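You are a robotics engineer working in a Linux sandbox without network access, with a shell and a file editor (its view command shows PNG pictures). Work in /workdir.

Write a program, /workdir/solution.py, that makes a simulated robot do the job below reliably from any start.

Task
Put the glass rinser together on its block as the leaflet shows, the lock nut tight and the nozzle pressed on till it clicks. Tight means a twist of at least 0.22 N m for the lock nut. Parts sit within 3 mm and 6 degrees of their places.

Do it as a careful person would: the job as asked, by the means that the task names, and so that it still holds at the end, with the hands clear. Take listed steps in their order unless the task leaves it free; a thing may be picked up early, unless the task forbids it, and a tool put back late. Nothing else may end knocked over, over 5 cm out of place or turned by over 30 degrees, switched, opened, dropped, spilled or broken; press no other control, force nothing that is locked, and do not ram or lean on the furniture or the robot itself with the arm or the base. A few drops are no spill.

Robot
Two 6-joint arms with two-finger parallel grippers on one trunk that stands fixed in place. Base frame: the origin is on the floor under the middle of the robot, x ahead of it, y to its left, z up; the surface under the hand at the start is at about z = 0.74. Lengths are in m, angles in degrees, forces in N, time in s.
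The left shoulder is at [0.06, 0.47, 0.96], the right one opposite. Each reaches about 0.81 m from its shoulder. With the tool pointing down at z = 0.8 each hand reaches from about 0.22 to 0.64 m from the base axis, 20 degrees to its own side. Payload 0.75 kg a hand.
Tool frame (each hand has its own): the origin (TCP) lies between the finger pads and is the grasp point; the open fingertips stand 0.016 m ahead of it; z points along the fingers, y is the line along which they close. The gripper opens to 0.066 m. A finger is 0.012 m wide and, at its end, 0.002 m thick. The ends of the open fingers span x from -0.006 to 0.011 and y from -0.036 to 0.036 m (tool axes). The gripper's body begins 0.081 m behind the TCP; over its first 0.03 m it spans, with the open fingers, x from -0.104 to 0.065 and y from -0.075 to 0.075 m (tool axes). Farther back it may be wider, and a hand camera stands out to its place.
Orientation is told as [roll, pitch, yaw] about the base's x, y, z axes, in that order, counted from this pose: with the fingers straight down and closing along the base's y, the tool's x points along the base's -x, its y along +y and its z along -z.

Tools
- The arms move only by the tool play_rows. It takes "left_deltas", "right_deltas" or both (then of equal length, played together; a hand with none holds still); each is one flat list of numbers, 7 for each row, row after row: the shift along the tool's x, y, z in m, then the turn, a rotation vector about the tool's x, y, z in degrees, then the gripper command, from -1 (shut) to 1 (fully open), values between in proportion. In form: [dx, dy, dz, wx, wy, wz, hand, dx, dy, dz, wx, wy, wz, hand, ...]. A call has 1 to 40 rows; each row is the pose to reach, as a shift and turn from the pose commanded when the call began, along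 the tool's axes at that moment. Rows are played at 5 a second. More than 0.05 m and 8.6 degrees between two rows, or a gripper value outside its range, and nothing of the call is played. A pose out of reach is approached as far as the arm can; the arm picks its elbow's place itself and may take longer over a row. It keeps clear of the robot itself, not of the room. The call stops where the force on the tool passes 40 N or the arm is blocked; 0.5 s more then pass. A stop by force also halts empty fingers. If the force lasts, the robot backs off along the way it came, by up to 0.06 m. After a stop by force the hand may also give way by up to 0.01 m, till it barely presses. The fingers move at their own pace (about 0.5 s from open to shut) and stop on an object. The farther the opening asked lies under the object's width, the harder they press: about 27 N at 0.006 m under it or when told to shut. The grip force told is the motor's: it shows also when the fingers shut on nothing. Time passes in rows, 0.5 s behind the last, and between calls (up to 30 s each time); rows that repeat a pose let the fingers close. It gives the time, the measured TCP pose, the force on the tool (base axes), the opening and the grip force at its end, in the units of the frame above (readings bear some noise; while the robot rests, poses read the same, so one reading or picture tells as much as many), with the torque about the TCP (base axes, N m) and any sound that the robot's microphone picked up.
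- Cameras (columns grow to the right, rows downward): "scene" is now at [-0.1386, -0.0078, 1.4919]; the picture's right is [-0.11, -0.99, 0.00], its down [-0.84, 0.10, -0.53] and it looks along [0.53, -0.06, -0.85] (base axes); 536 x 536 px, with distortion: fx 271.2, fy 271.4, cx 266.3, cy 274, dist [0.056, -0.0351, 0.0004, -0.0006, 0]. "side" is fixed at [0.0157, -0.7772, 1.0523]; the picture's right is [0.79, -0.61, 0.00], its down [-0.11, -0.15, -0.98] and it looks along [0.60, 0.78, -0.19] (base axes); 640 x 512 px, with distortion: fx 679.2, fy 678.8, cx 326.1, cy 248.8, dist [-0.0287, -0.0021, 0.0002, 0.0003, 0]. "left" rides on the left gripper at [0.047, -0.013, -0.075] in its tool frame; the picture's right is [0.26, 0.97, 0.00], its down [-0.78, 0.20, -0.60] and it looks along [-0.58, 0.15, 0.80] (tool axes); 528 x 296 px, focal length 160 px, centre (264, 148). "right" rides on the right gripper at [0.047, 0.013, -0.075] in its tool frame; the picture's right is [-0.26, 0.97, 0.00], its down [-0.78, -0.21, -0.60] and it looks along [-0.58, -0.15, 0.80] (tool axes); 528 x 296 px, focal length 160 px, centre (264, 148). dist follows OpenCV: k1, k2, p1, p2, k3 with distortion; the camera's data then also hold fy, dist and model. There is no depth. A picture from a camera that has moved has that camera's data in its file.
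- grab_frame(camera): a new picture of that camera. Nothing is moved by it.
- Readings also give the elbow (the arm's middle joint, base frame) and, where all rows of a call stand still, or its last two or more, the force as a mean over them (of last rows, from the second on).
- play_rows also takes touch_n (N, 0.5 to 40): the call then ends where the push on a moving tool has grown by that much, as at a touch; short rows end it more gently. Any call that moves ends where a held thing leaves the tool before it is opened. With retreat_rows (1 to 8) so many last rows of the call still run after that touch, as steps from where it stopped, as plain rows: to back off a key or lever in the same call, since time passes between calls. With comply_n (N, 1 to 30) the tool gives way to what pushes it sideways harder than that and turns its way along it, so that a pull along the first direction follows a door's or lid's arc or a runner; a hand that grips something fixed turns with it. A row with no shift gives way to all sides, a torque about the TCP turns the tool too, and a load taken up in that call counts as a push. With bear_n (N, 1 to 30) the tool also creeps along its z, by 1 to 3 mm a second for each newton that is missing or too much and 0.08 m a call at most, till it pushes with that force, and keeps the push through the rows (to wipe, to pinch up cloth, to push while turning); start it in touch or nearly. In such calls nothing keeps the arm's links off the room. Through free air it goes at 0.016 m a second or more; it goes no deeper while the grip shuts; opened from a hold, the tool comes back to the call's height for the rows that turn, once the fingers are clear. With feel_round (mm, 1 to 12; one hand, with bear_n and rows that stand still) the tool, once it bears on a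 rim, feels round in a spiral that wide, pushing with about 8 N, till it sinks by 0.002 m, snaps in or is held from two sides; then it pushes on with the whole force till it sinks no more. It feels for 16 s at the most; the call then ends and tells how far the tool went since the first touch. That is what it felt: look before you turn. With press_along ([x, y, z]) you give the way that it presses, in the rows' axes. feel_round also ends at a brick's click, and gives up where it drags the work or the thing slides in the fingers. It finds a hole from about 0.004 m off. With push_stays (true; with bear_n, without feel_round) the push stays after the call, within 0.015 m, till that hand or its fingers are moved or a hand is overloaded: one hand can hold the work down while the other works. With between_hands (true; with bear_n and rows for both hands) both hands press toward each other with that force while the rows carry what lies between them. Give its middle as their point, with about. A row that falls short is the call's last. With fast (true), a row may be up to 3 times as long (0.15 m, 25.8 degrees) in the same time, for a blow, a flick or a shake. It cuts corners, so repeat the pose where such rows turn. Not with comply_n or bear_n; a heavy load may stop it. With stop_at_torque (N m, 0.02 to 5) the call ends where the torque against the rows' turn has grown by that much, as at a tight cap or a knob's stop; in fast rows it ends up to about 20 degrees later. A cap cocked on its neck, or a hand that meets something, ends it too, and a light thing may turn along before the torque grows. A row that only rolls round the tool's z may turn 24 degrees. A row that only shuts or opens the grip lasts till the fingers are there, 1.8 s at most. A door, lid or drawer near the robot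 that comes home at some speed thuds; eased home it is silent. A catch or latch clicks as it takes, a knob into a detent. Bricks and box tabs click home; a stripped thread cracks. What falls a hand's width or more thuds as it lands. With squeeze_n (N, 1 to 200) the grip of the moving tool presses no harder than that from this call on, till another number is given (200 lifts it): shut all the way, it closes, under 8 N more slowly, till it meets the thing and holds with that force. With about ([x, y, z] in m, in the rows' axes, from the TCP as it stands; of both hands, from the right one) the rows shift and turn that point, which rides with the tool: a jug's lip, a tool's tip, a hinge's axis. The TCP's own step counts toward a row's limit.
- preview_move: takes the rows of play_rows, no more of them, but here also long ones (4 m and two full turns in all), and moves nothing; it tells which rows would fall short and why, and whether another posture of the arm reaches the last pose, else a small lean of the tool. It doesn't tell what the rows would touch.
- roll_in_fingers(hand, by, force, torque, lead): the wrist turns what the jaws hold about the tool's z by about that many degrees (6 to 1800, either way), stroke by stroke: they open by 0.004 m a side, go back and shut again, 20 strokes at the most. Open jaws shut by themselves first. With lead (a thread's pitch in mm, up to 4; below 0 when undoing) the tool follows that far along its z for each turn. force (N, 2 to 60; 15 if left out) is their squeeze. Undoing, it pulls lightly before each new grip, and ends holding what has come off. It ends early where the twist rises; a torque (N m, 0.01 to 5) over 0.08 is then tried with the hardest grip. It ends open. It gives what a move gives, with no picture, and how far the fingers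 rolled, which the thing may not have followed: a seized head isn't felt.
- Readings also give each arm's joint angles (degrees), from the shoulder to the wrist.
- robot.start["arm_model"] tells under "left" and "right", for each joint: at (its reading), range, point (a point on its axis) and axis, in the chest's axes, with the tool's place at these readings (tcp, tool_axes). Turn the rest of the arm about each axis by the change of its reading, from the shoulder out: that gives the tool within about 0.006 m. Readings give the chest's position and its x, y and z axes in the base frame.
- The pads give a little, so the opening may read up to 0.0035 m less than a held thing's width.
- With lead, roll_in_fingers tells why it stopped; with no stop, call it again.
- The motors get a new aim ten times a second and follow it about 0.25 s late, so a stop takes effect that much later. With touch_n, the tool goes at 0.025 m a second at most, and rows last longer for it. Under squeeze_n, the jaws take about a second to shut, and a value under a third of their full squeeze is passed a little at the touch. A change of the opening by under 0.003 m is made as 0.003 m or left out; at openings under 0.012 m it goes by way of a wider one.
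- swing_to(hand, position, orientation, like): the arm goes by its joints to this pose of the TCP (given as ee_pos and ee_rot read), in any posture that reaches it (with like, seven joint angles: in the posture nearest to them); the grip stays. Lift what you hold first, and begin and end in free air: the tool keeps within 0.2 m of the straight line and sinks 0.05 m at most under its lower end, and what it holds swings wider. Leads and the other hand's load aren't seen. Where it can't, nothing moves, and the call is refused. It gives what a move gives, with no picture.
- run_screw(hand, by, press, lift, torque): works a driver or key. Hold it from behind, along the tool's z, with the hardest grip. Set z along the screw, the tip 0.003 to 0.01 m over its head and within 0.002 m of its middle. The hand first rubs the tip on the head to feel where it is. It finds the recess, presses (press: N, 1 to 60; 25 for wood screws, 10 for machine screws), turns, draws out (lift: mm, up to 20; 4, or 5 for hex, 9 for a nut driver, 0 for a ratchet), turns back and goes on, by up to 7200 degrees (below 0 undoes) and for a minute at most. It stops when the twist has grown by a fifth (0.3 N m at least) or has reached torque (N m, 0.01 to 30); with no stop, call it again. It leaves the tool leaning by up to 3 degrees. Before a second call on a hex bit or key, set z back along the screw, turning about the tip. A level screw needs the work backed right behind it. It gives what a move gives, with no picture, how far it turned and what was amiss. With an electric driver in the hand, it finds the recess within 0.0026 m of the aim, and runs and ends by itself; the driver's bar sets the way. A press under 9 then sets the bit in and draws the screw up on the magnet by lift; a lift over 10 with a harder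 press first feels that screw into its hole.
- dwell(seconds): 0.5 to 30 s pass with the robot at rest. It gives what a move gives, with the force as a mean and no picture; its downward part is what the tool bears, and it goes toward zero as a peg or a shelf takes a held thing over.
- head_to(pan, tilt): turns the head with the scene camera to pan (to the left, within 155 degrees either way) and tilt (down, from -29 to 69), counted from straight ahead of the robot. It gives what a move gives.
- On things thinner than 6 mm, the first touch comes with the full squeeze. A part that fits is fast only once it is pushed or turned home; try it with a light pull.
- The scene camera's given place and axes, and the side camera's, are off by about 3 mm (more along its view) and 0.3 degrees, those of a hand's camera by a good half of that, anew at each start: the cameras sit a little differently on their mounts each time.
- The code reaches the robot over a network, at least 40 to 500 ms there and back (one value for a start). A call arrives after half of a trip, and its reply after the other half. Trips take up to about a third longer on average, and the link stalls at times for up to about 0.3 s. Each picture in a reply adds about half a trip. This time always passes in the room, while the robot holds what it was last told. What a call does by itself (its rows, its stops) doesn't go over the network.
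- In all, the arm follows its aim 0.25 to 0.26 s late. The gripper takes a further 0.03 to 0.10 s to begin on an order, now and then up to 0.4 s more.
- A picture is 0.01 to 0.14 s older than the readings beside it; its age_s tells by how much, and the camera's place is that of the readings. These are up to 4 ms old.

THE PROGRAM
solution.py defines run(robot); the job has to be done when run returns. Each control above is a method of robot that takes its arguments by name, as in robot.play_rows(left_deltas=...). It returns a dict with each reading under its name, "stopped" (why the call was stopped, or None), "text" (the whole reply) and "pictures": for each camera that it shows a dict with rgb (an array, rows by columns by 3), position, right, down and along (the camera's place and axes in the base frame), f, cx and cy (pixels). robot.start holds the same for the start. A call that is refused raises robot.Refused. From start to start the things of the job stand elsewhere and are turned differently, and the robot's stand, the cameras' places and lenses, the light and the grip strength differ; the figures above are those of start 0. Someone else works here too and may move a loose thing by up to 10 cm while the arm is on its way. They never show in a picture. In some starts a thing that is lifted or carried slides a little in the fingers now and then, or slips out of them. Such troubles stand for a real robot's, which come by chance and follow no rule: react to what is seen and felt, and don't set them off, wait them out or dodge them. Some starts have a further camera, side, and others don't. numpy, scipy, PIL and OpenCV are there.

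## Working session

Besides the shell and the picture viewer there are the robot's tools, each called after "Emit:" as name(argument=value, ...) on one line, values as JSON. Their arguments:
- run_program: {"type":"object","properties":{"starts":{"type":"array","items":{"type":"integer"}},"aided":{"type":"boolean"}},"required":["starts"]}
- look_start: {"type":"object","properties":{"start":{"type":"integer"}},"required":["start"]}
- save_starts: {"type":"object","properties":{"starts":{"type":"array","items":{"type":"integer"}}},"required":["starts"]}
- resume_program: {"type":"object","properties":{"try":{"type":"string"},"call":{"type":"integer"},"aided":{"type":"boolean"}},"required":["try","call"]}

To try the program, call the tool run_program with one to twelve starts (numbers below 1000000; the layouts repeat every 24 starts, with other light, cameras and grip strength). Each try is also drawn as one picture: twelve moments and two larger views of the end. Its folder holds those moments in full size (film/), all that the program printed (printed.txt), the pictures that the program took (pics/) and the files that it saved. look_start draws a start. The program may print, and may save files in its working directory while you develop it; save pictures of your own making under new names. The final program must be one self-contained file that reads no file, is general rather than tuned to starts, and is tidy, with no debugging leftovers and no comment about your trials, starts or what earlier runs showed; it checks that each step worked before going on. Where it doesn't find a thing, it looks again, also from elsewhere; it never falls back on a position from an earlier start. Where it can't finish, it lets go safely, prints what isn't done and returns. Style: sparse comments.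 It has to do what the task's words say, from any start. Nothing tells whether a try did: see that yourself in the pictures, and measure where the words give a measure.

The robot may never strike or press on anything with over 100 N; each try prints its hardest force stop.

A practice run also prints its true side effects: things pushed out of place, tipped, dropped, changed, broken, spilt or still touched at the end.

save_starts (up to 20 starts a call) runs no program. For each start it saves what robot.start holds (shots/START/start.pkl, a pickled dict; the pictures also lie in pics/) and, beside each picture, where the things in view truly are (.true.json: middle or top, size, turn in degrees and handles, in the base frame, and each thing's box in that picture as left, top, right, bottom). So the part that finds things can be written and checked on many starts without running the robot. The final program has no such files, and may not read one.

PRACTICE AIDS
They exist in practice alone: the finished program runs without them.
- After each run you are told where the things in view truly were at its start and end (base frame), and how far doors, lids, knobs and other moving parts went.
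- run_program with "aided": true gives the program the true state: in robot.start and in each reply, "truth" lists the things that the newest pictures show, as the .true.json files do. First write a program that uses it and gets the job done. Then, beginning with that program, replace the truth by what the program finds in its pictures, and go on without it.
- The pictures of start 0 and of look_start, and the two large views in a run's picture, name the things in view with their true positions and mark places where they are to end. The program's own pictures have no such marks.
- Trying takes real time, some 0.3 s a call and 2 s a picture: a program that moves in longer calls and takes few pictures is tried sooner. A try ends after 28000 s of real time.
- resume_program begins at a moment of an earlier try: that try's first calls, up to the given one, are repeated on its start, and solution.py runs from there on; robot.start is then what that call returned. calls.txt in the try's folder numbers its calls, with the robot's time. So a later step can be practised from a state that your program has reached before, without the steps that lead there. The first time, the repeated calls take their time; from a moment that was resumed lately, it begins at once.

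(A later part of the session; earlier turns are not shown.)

```bash
cd /workdir/src; wc -l *.py; cat job.py
```

```text
   146 arm.py
    33 devlog.py
    44 devtail.py
    27 exp1.py
    15 exp10.py
    20 exp11.py
     7 exp12.py
    11 exp13.py
    21 exp14.py
    17 exp15.py
    15 exp16.py
    18 exp17.py
    23 exp18.py
    16 exp19.py
    28 exp2.py
    15 exp20.py
    18 exp21.py
    18 exp22.py
    16 exp23.py
    28 exp3.py
    18 exp4.py
    14 exp5.py
   113 exp6.py
    25 exp7.py
   118 exp8.py
    36 exp9.py
   111 grasp.py
   630 job.py
   108 kin.py
   237 search.py
    58 shapes.py
    26 simplearm.py
   358 vis.py
  2388 total

# ---------------------------------------------------------------- the job
# Where a hand looks from its tray's middle (forward, outward), from how far, with what turn and lean.
TRAY_LOOKS = [(-0.14, 0.13, 0.2, 0, 0), (-0.04, 0.15, 0.18, -35, 0), (-0.04, 0.04, 0.22, -10, 15),
              (0, 0, 0.17, 20, 0), (-0.1, -0.02, 0.17, 45, 0)]
# Close looks at a part: turn, lean, and how far aside from the arm's own bearing the hand leans.
CLOSE_LOOKS = [(0, 25, -40), (0, 25, 40), (0, 0, 0)]
# Where a part is tried while it catches: mm away from the shoulder and across, and degrees of turn.
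NUDGES = [(0, 0, 0), (-0.5, 0, 4), (-0.5, 0, -4), (0, 0.8, 0), (0, -0.8, 0), (-1.4, 0, 0), (0.5, 0, 4), (0.5, 0, -4)]
NUT_SEAT, PITCH, TIGHT, FLAT = 67 * MM, 2 * MM, 0.22, 36 * DEG


class Stuck(Exception):
    """The job cannot go on."""


class Job:
    def __init__(self, robot):
        self.robot, self.bench = robot, Bench()
        self.arms = {hand: Arm(robot, hand) for hand in SIDE}
        self.arm, self.held, self.stack_views = self.arms['left'], None, []
        self.hold, self.home, self.bore, self.tries = None, None, 0.0, 0

    # ------------------------------------------------------------ moving and looking
    def look(self, camera=None):
        camera = camera or self.arm.hand
        picture = self.robot.grab_frame(camera=camera)['pictures'][camera]
        return View(camera, picture, {hand: (arm.linkage, arm.q, arm.width) for hand, arm in self.arms.items()})

    def lifted(self, T, height):
        """The pose raised till the hand and its load are over that height, and drawn back into reach."""
        points = gripper(self.arm.opening) + ([apply(self.held.pose, self.held.shape.skin)] if self.held else [])
        T = shifted(T, UP * max(height - apply(T, np.vstack(points))[:, 2].min(), 0))
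        while stretch(self.arm.hand, T) > REACH + 6 * MM:
            T = shifted(T, 2 * MM * unit(shoulder(self.arm.hand) - T[:3, 3] + HAND * T[:3, 2]) * [1, 1, 0])
        return T

    def rise(self):
        T = self.arm.target
        self.arm.move(self.lifted(T, self.bench.ceiling(T[:3, 3], T[:3, 3]) + 0.012), speed=0.06)

    def travel(self, goal):
        arm = self.arm
        height = self.bench.ceiling(arm.target[:3, 3], goal[:3, 3]) + 0.02
        up, over = self.lifted(arm.target, height), self.lifted(goal, height)
        first, last = arm.linkage.readings(up), arm.linkage.readings(over)
        t = np.linspace(0, 1, int(max(np.linalg.norm((over - up)[:3, 3]) / 0.027, abs(last - first).max() / 5 / DEG)) + 3)
        way = [self.lifted(frame(arm.linkage.tool(first + s * (last - first))[:3, :3], (up + s * (over - up))[:3, 3]), height)
               for s in (3 * t ** 2 - 2 * t ** 3)[1:]]
        arm.follow(eased(arm.target, up, 0.15) + way + eased(over, goal, 0.1))

    def look_at(self, p, distance, turn=0, lean=0, aside=0):
        hand = self.arm.hand
        T = facing(hand, p, distance, turn * DEG * SIDE[hand], lean * DEG, bearing(hand, p) + aside * DEG)
        self.travel(self.lifted(T, self.bench.ceiling(p, T[:3, 3]) + 0.02))
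        return self.look()

    def rest_pose(self, hand):
        return tool_pose([0.33, 0.47 * SIDE[hand], 0.93], 0)

    def park(self):
        self.travel(self.rest_pose(self.arm.hand))

    def use(self, hand):
        if hand != self.arm.hand:
            self.park()
            self.arm, self.stack_views = self.arms[hand], []

    def nearer_hand(self, p):
        return 'left' if p[1] > 0 else 'right'

    def survey(self):
        bench, views = self.bench, []
        for hand, arm in self.arms.items():
            arm.swing(self.rest_pose(hand))
        self.robot.head_to(pan=(0, 12, -12)[self.tries % 3], tilt=52 - 2 * self.tries)
        if not bench.lay_out(self.look('scene')):
            raise Mishap('the trays and the block were not found')
        for hand in ('right', 'left'):
            self.use(hand)
            views += [self.look_at(bench[hand + ' tray'].pose[:3, 3] + [x, y * SIDE[hand], 0], far, turn + 7 * self.tries, lean)
                      for x, y, far, turn, lean in TRAY_LOOKS]
            views += [self.look_at(bench['block'].middle, 0.15, -25, 10), self.look_at(STATION, 0.13, 50)]
            bench.hue(views[-1], 'teal')
        quality = bench.calibrate(views)
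        say('calibrated', np.array(quality) * 100, *[np.degrees(a.linkage.offsets.value) for a in self.arms.values()])  # dev
        if min(quality) < 0.6:
            for arm in self.arms.values():
                arm.linkage = Linkage(arm.hand, arm.linkage.told_mount)
            raise Mishap('the hand cameras do not agree with the arms')
        for name in COLOURS:
            if name in PARTS:
                hand = PARTS[name].hand
                side = SIDE[hand] * (BENCH[:, 1] - bench['block'].middle[1]) > -0.07
                bench.find(name, [view for view in views if view.name == hand], side, 0.4)
                report(bench, name)  # dev
        marks = [t for t in bench if t.name not in ('leaflet', 'spring', 'nozzle', 'plunger', 'star')]
        for mark in marks:
            mark.put(mark.pose, [4 * MM, 4 * MM, 0, 0, 0, 2 * DEG])
        unknowns = [u for arm in self.arms.values() for u in (arm.linkage.offsets, arm.linkage.foot_error)]
        adjust(list(product(views, marks)), unknowns + [mark.motion for mark in marks], (2, 1.5, 1.2), bench)
        self.home = bench['block'].pose[:3, 3]

    def recheck(self, views, but):
        """Keep up with loose parts that have been moved."""
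        bench = self.bench
        for name in COLOURS:
            if name != but and name not in bench.stack and name in bench.things:
                shown = [view for view in views if Sighting(view, bench[name], bench).share > 0.7]
                place = bench[name].middle
                if shown and near(place, 0.15, bench[but].middle) and bench.fit(bench[name], shown) < least_edges(name):
                    bench.find(name, views, near(place, 0.13), 0.5)
                    say('  moved?', name); report(bench, name)  # dev

    def inspect(self, name):
        """Look at a part from close by, where it was last seen."""
        place = self.bench[name].middle
        far = 0.08 + 1.3 * SHAPES[name].radius
        views = [self.look_at(place, far, turn + 10 * self.tries, lean, aside) for turn, lean, aside in CLOSE_LOOKS]
        found = self.bench.find(name, views, near(place, 0.025), 0.42)
        report(self.bench, name)  # dev
        if found:
            self.recheck(views, name)
        elif not self.bench.find(name, views, near(place, 0.15), 0.42):
            self.search(name, place)
        return found

    def search(self, name, place):
        """Look over the table from other places, the nearest first."""
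        spots = [np.array([x, y, TABLE]) for x in (0.3, 0.42, 0.54) for y in np.arange(-0.5, 0.51, 0.2)]
        for spot in sorted(spots, key=lambda p: np.linalg.norm(p - place + [0.04, 0, 0])):
            self.use(self.nearer_hand(spot))
            views = [self.look_at(spot, 0.17, turn + 10 * self.tries) for turn in (-30, 30)]
            found = self.bench.find(name, views, near(spot, 0.22), 0.5)
            say('  search', spot * 1e3); report(self.bench, name)  # dev
            if found:
                return
        raise Stuck(f'the {name} is nowhere to be seen')

    def approach(self, name, hand):
        """Find a loose thing with the hand that is to take it."""
        for _ in range(5):
            if name not in self.bench.things:
                self.search(name, self.bench[hand + ' tray'].middle)
            place = self.bench[name].middle
            self.use(hand if near(shoulder(hand), 0.62, place) else self.nearer_hand(place))
            if self.inspect(name):
                return
        raise Mishap(f'the {name} was not found')

    # ------------------------------------------------------------ the block
    def fetch_block(self):
        """Spread the fingers in the block's pocket, and draw it to where both hands reach straight down on it."""
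        for _ in range(4):
            self.approach('block', self.nearer_hand(self.home))
            arm, start = self.arm, self.bench['block'].pose[:3, 3]
            if near(STATION, 0.014, start):
                return
            corner = np.array([STATION[0], start[1], TABLE])
            way = np.vstack([np.linspace(start, corner, 20), np.linspace(corner, STATION, 10)])
            loose = [t for t in self.bench if t.name in PARTS and near(t.middle, t.shape.radius + 0.067, way).any()]
            if loose:
                self.pick(loose[0].name)
                self.set_aside()
                continue
            inside = facing(arm.hand, start + UP * 0.038, 8 * MM) @ frame(p=[-3 * MM, 0, 0])
            arm.opening = 0.008
            self.travel(shifted(inside, UP * 0.02))
            arm.move(inside, speed=0.04)
            arm.grip(0.022, squeeze_n=200)
            say('  spread', arm.width / MM, arm.reply[arm.hand + '_finger_force'], arm.miss(TIP) / MM)  # dev
            arm.move(shifted(inside, corner - start), shifted(inside, STATION - start), speed=0.08)
            say('  drawn', arm.width / MM, arm.reply[arm.hand + '_finger_force'], arm.miss(TIP) / MM)  # dev
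            arm.move(shifted(arm.target, -arm.miss(TIP) * [1, 1, 0]), speed=0.04)
            arm.move(arm.pose, speed=0.04)
            arm.grip(0)
            self.rise()
            arm.opening = OPEN
            self.bench['block'].put(shifted(self.bench['block'].pose, STATION - start))
        raise Mishap('the block does not come along')

    def shove(self, end):
        """Push the block by its side, between the open fingers, and see where it has got to."""
        start, dish = self.axis, self.bench['dish']
        way = unit(end - start)
        poses = [facing(self.arm.hand, p + UP * 0.016, TIP[2], lean=23 * DEG, yaw=np.arctan2(way[1], way[0]))
                 for p in (start - 0.068 * way, start - 0.055 * way, end - 0.038 * way, end - 0.09 * way)]
        self.travel(poses[0])
        self.arm.move(*poses[1:], speed=0.04)
        stack = [(self.bench[name], self.bench[name].pose) for name in self.bench.stack]
        for thing, pose in stack:
            thing.put(shifted(pose, end - start))
        self.view_stack()
        for span in (28 * MM, 7 * MM):
            edges = self.bench.fit(dish, self.stack_views, span)
        moved = (self.axis if edges > 0.4 else end) - start
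        for thing, pose in stack:
            thing.put(shifted(pose, moved))
        say('  shoved', end * 1e3, edges, off(dish), tr('block'))  # dev

    def return_block(self):
        corner = np.array([self.axis[0], self.home[1], TABLE])
        if near(STATION, 0.03, self.axis) and not near(corner, 0.012, self.axis):
            self.use('right' if corner[1] > self.axis[1] else 'left')
            self.shove(corner)
        self.use(self.nearer_hand(self.home))
        self.shove(self.home)
        if not near(self.home, 0.04, self.axis):
            raise Mishap('the block is not back in its place')

    # ------------------------------------------------------------ carrying
    def pick(self, name):
        part, bench = PARTS[name], self.bench
        if not (self.over_stack(name) and bench[name].pose[2, 3] > TABLE + 0.02):
            self.approach(name, part.hand)
        arm, thing = self.arm, bench[name]
        if name == 'spring' and not upright(thing.pose) and thing.pose[:2, 2] @ (thing.middle - shoulder(arm.hand))[:2] > 0:
            thing.put(thing.pose @ frame(rot_y(np.pi), UP * thing.shape.height))
        hold, arm.opening = best_hold(arm, thing, bench, (1.5 - 0.5 * self.tries) * MM)
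        self.travel(shifted(thing.pose @ hold, UP * 0.025))
        edges = bench.fit(thing, [self.look()], 2 * MM, rise=0)
        say('  over', name, edges, off(thing))  # dev
        if edges < least_edges(name):
            raise Mishap(f'the {name} has been moved')
        goal = thing.pose @ hold
        arm.settle(goal, TIP, MM, UP * 0.008, tries=6)
        edges = bench.fit(thing, [self.look()], 2 * MM, rise=0)
        say('  at', name, edges, off(thing))  # dev
        arm.grip(0, squeeze_n=part.squeeze)
        say('  grip', arm.width / MM, arm.reply[arm.hand + '_finger_force'])  # dev
        if not 0.75 * part.width - 1.5 < arm.width / MM < part.width + 2.5:
            raise Mishap(f'the {name} is not in the fingers')
        missed = apply(inverse(arm.pose), apply(thing.pose @ hold, PAD)) - PAD
        thing.put(shifted(inverse(hold), missed * [1, 0, 1]))
        thing.hand, self.held, arm.snapped = arm.hand, thing, False
        arm.move(shifted(goal, UP * 0.025), speed=0.05)
        self.hold = thing.pose
        self.check_hold(1.5 * MM)
        self.hold = thing.pose

    @property
    def holding(self):
        return self.held and self.arm.opening == 0 and self.arm.width / MM > 0.6 * PARTS[self.held.name].width - 1

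    def fit_hold(self, view, aside, slide, pivot):
        """Fit the held part to the view, allowing it to have moved by about this much between the pads."""
        thing, down, dish = self.held, -self.arm.pose[2], self.held.name == 'dish'
        turns = {'ball': (0, 0, 0), 'dish': (4, 3, 0), 'star': (1, 2 * pivot, 2)}.get(thing.name, (1, pivot, 0))
        aside += 2.5 * MM * dish
        thing.put(self.hold, [aside, (1.2 if dish else 0.4) * MM, slide, *np.radians(turns)], frame(rot_y(np.arctan2(down[0], down[2])), PAD))
        moves = grid((2 * aside, 0.6 * MM), 0, (2 * slide, MM), (8 * DEG * dish, 0.7 * DEG), (2 * turns[1] * DEG, 2 * DEG), 0)
        thing.motion.value = moves[sweep(thing, [view], moves, self.bench).argmax()]
        adjust([(view, thing)], [thing.motion], (3, 2, 1.5, 1.2), self.bench)
        edges = agreement(thing, [view], self.bench)
        say('  in hand', thing.motion.value * np.r_[[1e3] * 3, [57.3] * 3], edges, off(thing, view))  # dev
        return edges, thing.pose

    def check_hold(self, aside=0.5 * MM):
        """See how the part lies in the fingers."""
        view = self.look()
        if not self.holding:
            raise Mishap(f'the {self.held.name} has slipped out')
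        edges, pose = self.fit_hold(view, aside, MM, 1.5 if COLOURS[self.held.name] == 'steel' else 3)
        if edges < 0.5:
            better, moved = self.fit_hold(view, MM, 5 * MM, 13)
            if better > edges + 0.17:
                self.hold = pose = moved
< truncated lines 303-349 >
...""Bring the places of the mounted parts up to date."""
        bench = self.bench
        for name in bench.stack:
            if name not in ('ball', 'spring') and max(Sighting(v, bench[name], bench).share for v in self.stack_views) > 0.15:
                edges = bench.fit(bench[name], self.stack_views, 3 * MM, 0, 3 * DEG * (name in ('plunger', 'star')))
                say('  stack', name, edges, off(bench[name]))  # dev
        if bench.stack == ['block']:
            bench.turn(bench['block'], self.stack_views)

    def bore_redness(self):
        mouth = apply(self.bench['body'].pose, grid((3 * MM, MM), (3 * MM, MM), 0) + UP * 0.049)
        red, green, _ = np.mean([np.log(sample(view.rgb, view.project(mouth)) / self.bench.whites[view.name] + 6)
                                 for view in self.stack_views], (0, 1))
        say('  bore', float(red - green), 'before', float(self.bore))  # dev
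        return red - green

    def fit_on_stack(self, thing):
        """Fit a part from its seat upward, also askew. Gives how well its edges agree where they do so best."""
        part, seat, fits = PARTS[thing.name], thing.pose, []
        askew = (22 if thing.name in ('seal', 'washer') else 4) * DEG
        for tilt in [np.zeros(3)] + [rot_z(k * np.pi / 3)[:, 0] * askew for k in range(6)]:
            for rise in (0, *np.arange(4, part.entry - part.seat + 3, 3)):
                thing.put(shifted(seat, UP * rise * MM) @ frame(rot(tilt)))
                edges = self.bench.fit(thing, self.stack_views, (6 if rise else 2.5) * MM, 1.5 * MM, 3 * DEG + askew / 4 * any(tilt))
                fits.append((edges - 0.08 * (rise > 0), thing.pose))
            edges, pose = max(fits, key=lambda fit: fit[0])
            if edges > 0.6:
                break
        thing.put(pose)
        say('  SEATED?', thing.name, fits[0][0], edges, 'tint', self.bench.tint(thing, self.stack_views), 'high', (pose - seat)[2, 3] / MM, off(thing))  # dev
        return edges

    def seated(self, name):
        """Whether the part is to be seen in its place. If it hangs higher up on the stack, it is noted there."""
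        bench, part = self.bench, PARTS[name]
        self.view_stack()
        last_seen = bench[name]
        seat = apply(bench[part.on].pose, UP * (TABLE + part.seat * MM - bench[part.on].pose[2, 3]))
        turn = heading((last_seen if name == 'star' else bench[part.on]).pose)
        thing = bench.things[name] = Thing(name, SHAPES[name], frame(rot_z(turn), seat))
        if name in ('ball', 'spring'):
            seen = fitting = (self.bore_redness() - self.bore) * (1 if name == 'ball' else -1) > 0.12
        else:
            edges = self.fit_on_stack(thing)
            seen, fitting = edges > 0.33 and (name == 'star' or bench.tint(thing, self.stack_views) > 0.35), edges > 0.42
        if seen and fitting and thing.pose[2, 3] < seat[2] + 3.5 * MM:
            thing.put(frame(thing.pose[:3, :3] if name == 'star' else rot_z(turn), [*thing.middle[:2], seat[2]]))
            bench.stack.append(name)
        elif not seen:
            bench.things[name] = last_seen
            self.lose(last_seen)
        self.follow_stack()
        if bench.stack[-1] == name and name in ('body', 'ball'):
            self.bore = self.bore_redness()
        return name in bench.stack

    def lose(self, thing):
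        """Expect the part on the table, under where it was last."""
        thing.put(frame(p=[*thing.middle[:2], TABLE]))

    def insert(self):
        arm, thing, bench = self.arm, self.held, self.bench
        part, base = PARTS[thing.name], bench[PARTS[thing.name].on]
        entry = TABLE + part.entry * MM

        def on_axis(z):
            return apply(base.pose, UP * (z - base.pose[2, 3]))

        def at(z, out=0, across=0, more=0):
            """The tool's pose that has the part's foot there, upright."""
            p = on_axis(z) + rot_z(bearing(arm.hand, base.middle)) @ [out * MM, across * MM, 0]
            return frame(turn @ rot_z(more * DEG), p) @ inverse(thing.pose)

        def goes_in(nudge):
            arm.settle(at(entry + 2.5 * MM, *nudge), thing.pose[:3, 3], 0.55 * MM, UP * 0.006, tries=8)
            for depth in part.depths:
                arm.move(at(entry - depth * MM, *nudge), speed=0.025)
                self.check_hold()
                short = (apply(arm.pose, thing.pose[:3, 3])[2] - entry) / MM + depth
                say('  down', depth, 'short', short, arm.miss(PAD) / MM, arm.reply[arm.hand + '_contact_force'])  # dev
                if depth > 3 and short > 2 + 0.2 * depth:
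                    say('CAUGHT', thing.name)  # dev
                    arm.move(at(entry + 4 * MM), speed=0.03)
                    self.check_hold()
                    return False
            return True

        yaws = heading(base.pose) + np.arange(0, 360, 60 if thing.name == 'body' else 10) * DEG
        turn, _ = setting(arm, thing.pose, on_axis(entry), yaws + (0, 6, -6, 16, -16)[self.tries] * DEG)
        top = max(entry, base.pose[2, 3] + base.shape.height)
        self.travel(self.lifted(at(top), bench.ceiling(base.middle, base.middle) + 0.012))
        self.check_hold()
        arm.move(at(top + 0.01), speed=0.06)
        self.check_hold()
        if top > entry + 5 * MM:
            arm.settle(at(top + 2.5 * MM), thing.pose[:3, 3], MM, UP * 0.006)
        if not any(goes_in(nudge) for nudge in NUDGES):
            raise Mishap(f'the {thing.name} catches on the {base.name}')

    def mount(self, name):
        if not self.held:
            self.use(PARTS[name].hand)
            if name != 'nozzle' and self.over_stack(name) and self.seated(name):
                return
        if self.held and self.tries or not self.stack_views:
            self.view_stack()
            self.follow_stack()
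        if not self.held:
            self.pick(name)
        if not fit_to_mount(self.arm, name, inverse(self.held.pose), 6):
            self.set_aside()
            raise Mishap(f'the {name} had to be taken anew')
        self.keep(name + '_held')  # dev
        self.insert()
        if name == 'nozzle':
            return self.click()
        self.let_go()
        if not self.seated(name):
            raise Mishap(f'the {name} is not in its place')

    # ------------------------------------------------------------ nut and nozzle
    def straddle(self, p, roll, opening, within):
        """Bring the fingertips down on both sides of p, with the wrist at this roll."""
        arm = self.arm
        arm.opening = opening
        arm.roll(roll - arm.goal[5], 110 * DEG)
        arm.settle(tool_pose(p + UP * TIP[2], bearing(arm.hand, p) - roll), TIP * UP, within, UP * 0.008)

    def grip_nut(self, roll):
        arm, nut = self.arm, self.bench['nut']
        arm.grip(0.058)
        arm.roll(roll - arm.goal[5], 110 * DEG)
        edges = self.bench.fit(nut, [self.look()], 4 * MM, 0.3 * MM)
        say('  nut', edges, off(nut))  # dev
        p = nut.pose[:3, 3]
        self.straddle(np.r_[p[:2], max(p[2], TABLE + NUT_SEAT) + 2.5 * MM], roll, 0.058, 0.8 * MM)
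        arm.grip(0, squeeze_n=200)
        if not 0.033 < arm.width < 0.0385:
            raise Mishap('the nut is not in the fingers')

    def over_nut(self):
        p = self.bench['nut'].pose[:3, 3]
        self.travel(tool_pose(p + UP * (TIP[2] + 8 * MM), bearing(self.arm.hand, p)))

    def screw(self):
        self.use('left')
        arm, nut, idle = self.arm, self.bench['nut'], []
        self.over_nut()
        for _ in range(10):
            self.grip_nut(-150 * DEG)
            arm.roll(300 * DEG, 45 * DEG, stop_at_torque=0.15)
            stiff = arm.reply['stopped'] or arm.twist > np.median(idle or [0.2]) + 0.15
            say('  stroke', arm.q[5] / DEG, arm.twist, arm.width / MM, arm.reply['stopped'])  # dev
            idle += [] if stiff else [arm.twist]
            sunk = min(PITCH * (arm.q[5] / DEG + 150) / 360, nut.pose[2, 3] - TABLE - NUT_SEAT)
            nut.put(shifted(nut.pose, -UP * sunk))
            if stiff:
                self.recover()
                self.over_nut()
                if self.tighten(np.median(idle or [0.1])):
                    self.let_go()
                    nut.put(shifted(nut.pose, UP * (TABLE + NUT_SEAT - nut.pose[2, 3])))
                    self.stack_views = []
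                    return
        raise Mishap('the nut does not get tight')

    def tighten(self, idle):
        """Turn in small steps, bearing down so that the block does not turn along. Gives whether the nut is tight."""
        arm, twists, tight = self.arm, [0], False
        self.grip_nut(-110 * DEG)
        arm.press(5, 10, 15)
        while not tight and len(twists) < (35 if max(twists) > 0.15 else 20):
            arm.roll((1.5 if max(twists) > 0.12 else 4) * DEG, 10 * DEG)
            twists.append(arm.twist - idle)
            tight = min(twists[-3:]) > 1.4 * TIGHT or sum(twists[-8:]) / 8 > 1.25 * TIGHT
        self.look(); say('  twists', np.array(twists) * 100, 'idle', idle, tr('nut'), tr('body'), tr('block'))  # dev
        arm.roll(-DEG, 10 * DEG)
        arm.press(10, 0, -3)
        return tight

    def feel_flats(self, name, height):
        """Grip a ring again and again, a little farther round each time. Gives the turn in which it is narrowest."""
        arm, width, turns, widths = self.arm, (PARTS[name].width - 1) * MM, [], []
        self.straddle(self.axis + UP * height, -FLAT, 0.05, 0.7 * MM)
        arm.relax()
        for _ in range(18):
            arm.grip(0, squeeze_n=7)
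            if abs(arm.width - width) > 5 * MM:
                raise Mishap(f'the {name} is not in the fingers')
            turns.append(np.exp(2j * np.pi * heading(arm.pose) / FLAT))
            widths.append(arm.width / MM)
            arm.grip(width + 0.01)
            arm.roll(FLAT / 9, 20 * DEG)
        wave = np.mean(np.clip(np.median(widths) - widths, -0.8, 0.8) * turns)
        self.look(); say('  flats', name, np.array(widths), abs(wave), 'err', wrap(np.angle(wave) / 10 / DEG - TRUTH.get(name, {'yaw': 0})['yaw'], 36), arm.miss(TIP) / MM)  # dev
        if abs(wave) < 0.1:
            raise Mishap(f'no flats are to be felt on the {name}')
        return np.angle(wave) * FLAT / (2 * np.pi)

    def cross_boot(self):
        """With its flats in line with the nut's the boot is pressed into the nut; crosswise it stays on top."""
        self.use('left')
        arm = self.arm
        self.travel(tool_pose(self.axis + UP * 0.135, bearing(arm.hand, self.axis)))
        crosswise = self.feel_flats('nut', NUT_SEAT + 4.5 * MM) + FLAT / 2
        for _ in range(3):
            turn = wrap(self.feel_flats('boot', (PARTS['boot'].seat + 5) * MM) - crosswise, FLAT)
            if abs(turn) < 5 * DEG:
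                self.stack_views = []
                return self.let_go()
            arm.grip(0)
            arm.roll(turn, 20 * DEG)
            arm.grip(0.05)
        raise Mishap('the boot does not turn')

    def star_lifted(self):
        view, star = self.look(), self.bench['star']
        place, edges = star.pose, []
        for rise in (0, 5, 8, 11):
            star.put(shifted(place, UP * rise * MM))
            edges.append(self.bench.fit(star, [view], 3 * MM, MM, 3 * DEG))
        star.put(place)
        say('  lifted?', np.array(edges) * 100, tr('star'))  # dev
        return np.argmax(edges) > 0

    def click(self):
        """The plunger gives way to a slow push, so push briskly."""
        arm, nozzle = self.arm, self.held
        seat = self.axis + UP * PARTS['nozzle'].seat * MM
        home = shifted(arm.target, seat - apply(arm.target, nozzle.pose[:3, 3]))
        arm.move(shifted(arm.target, -UP * 3 * MM), speed=0.015)
        self.keep('click')  # dev
        for force in (10, 12, 14, 16, 19, 22):
            arm.move(shifted(home, UP * 4 * MM), speed=0.015)
            arm.follow([home], -UP * force)
            say('  press', force, arm.miss(PAD) / MM, arm.reply[arm.hand + '_contact_force'], tr('nozzle'), tr('plunger'), tr('boot'))  # dev
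            if arm.snapped:
                break
            arm.move(shifted(home, UP * 0.013), speed=0.02)
            if not self.star_lifted():
                raise Mishap('the nozzle is not on the plunger')
        arm.move(shifted(home, UP * min(arm.pose[2, 3] - home[2, 3] + 2 * MM, 4 * MM)), speed=0.01)
        self.let_go()
        if not arm.snapped:
            raise Stuck('the nozzle does not click')
        nozzle.put(frame(p=seat))
        self.bench.stack.append('nozzle')

    def straighten(self):
        """Pressing may leave the plunger leaning in its bore; stand it up by the nozzle."""
        for roll in (0, 90 * DEG, 0):
            self.view_stack()
            self.follow_stack()
            say('  lean', (self.bench['nozzle'].middle - self.axis)[:2] / MM, *[tr(n) for n in ('nut', 'boot', 'plunger', 'star', 'nozzle')])  # dev
            if near(self.axis, 3.5 * MM, self.bench['nozzle'].middle):
                return
            self.straddle(self.axis + UP * 0.109, roll, 0.03, 0.5 * MM)
            self.arm.grip(0, squeeze_n=15)
            self.let_go()

    # ------------------------------------------------------------ the whole
    def recover(self):
        """Get clear after a mishap, with the part if it is still held."""
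        thing = self.held
        if self.holding:
            self.rise()
        else:
            self.let_go()
            if thing:
                self.lose(thing)
        self.arm.swing(shifted(self.arm.target, UP * 0.008))

    def attempt(self, step, *arguments):
        for self.tries in range(5):
            try:
                if self.tries:
                    self.recover()
                return step(*arguments)
            except (Mishap, self.robot.Refused) as mishap:
                reason = str(mishap)
                say('MISHAP', reason)  # dev
        raise Stuck(reason)

    def steps(self):
        yield 'find the parts', self.survey
        yield 'bring the block within reach', self.fetch_block
        for name in PARTS:
            yield f'fit the {name}', self.mount, name
            if name == 'nut':
                yield 'tighten the nut', self.screw
            if name == 'boot':
                yield 'seat the boot', self.cross_boot
        yield 'stand the nozzle upright', self.straighten
        yield 'put the block back', self.return_block

    def leave(self):
        if self.held:
            self.set_aside()
        self.let_go()
        self.park()


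def run(robot):
    job = Job(robot)
    todo = list(job.steps())
    todo = job.resume(todo)  # dev
    try:
        while todo:
            job.keep(todo[0][0])  # dev
            job.attempt(*todo[0][1:])
            todo.pop(0)
    except Stuck as reason:
        print(f'Stopped: {reason}. Not done: ' + ', '.join(step[0] for step in todo))
    try:
        job.attempt(job.leave)
    except Stuck as reason:
        print(f'The hand is not parked: {reason}')
```

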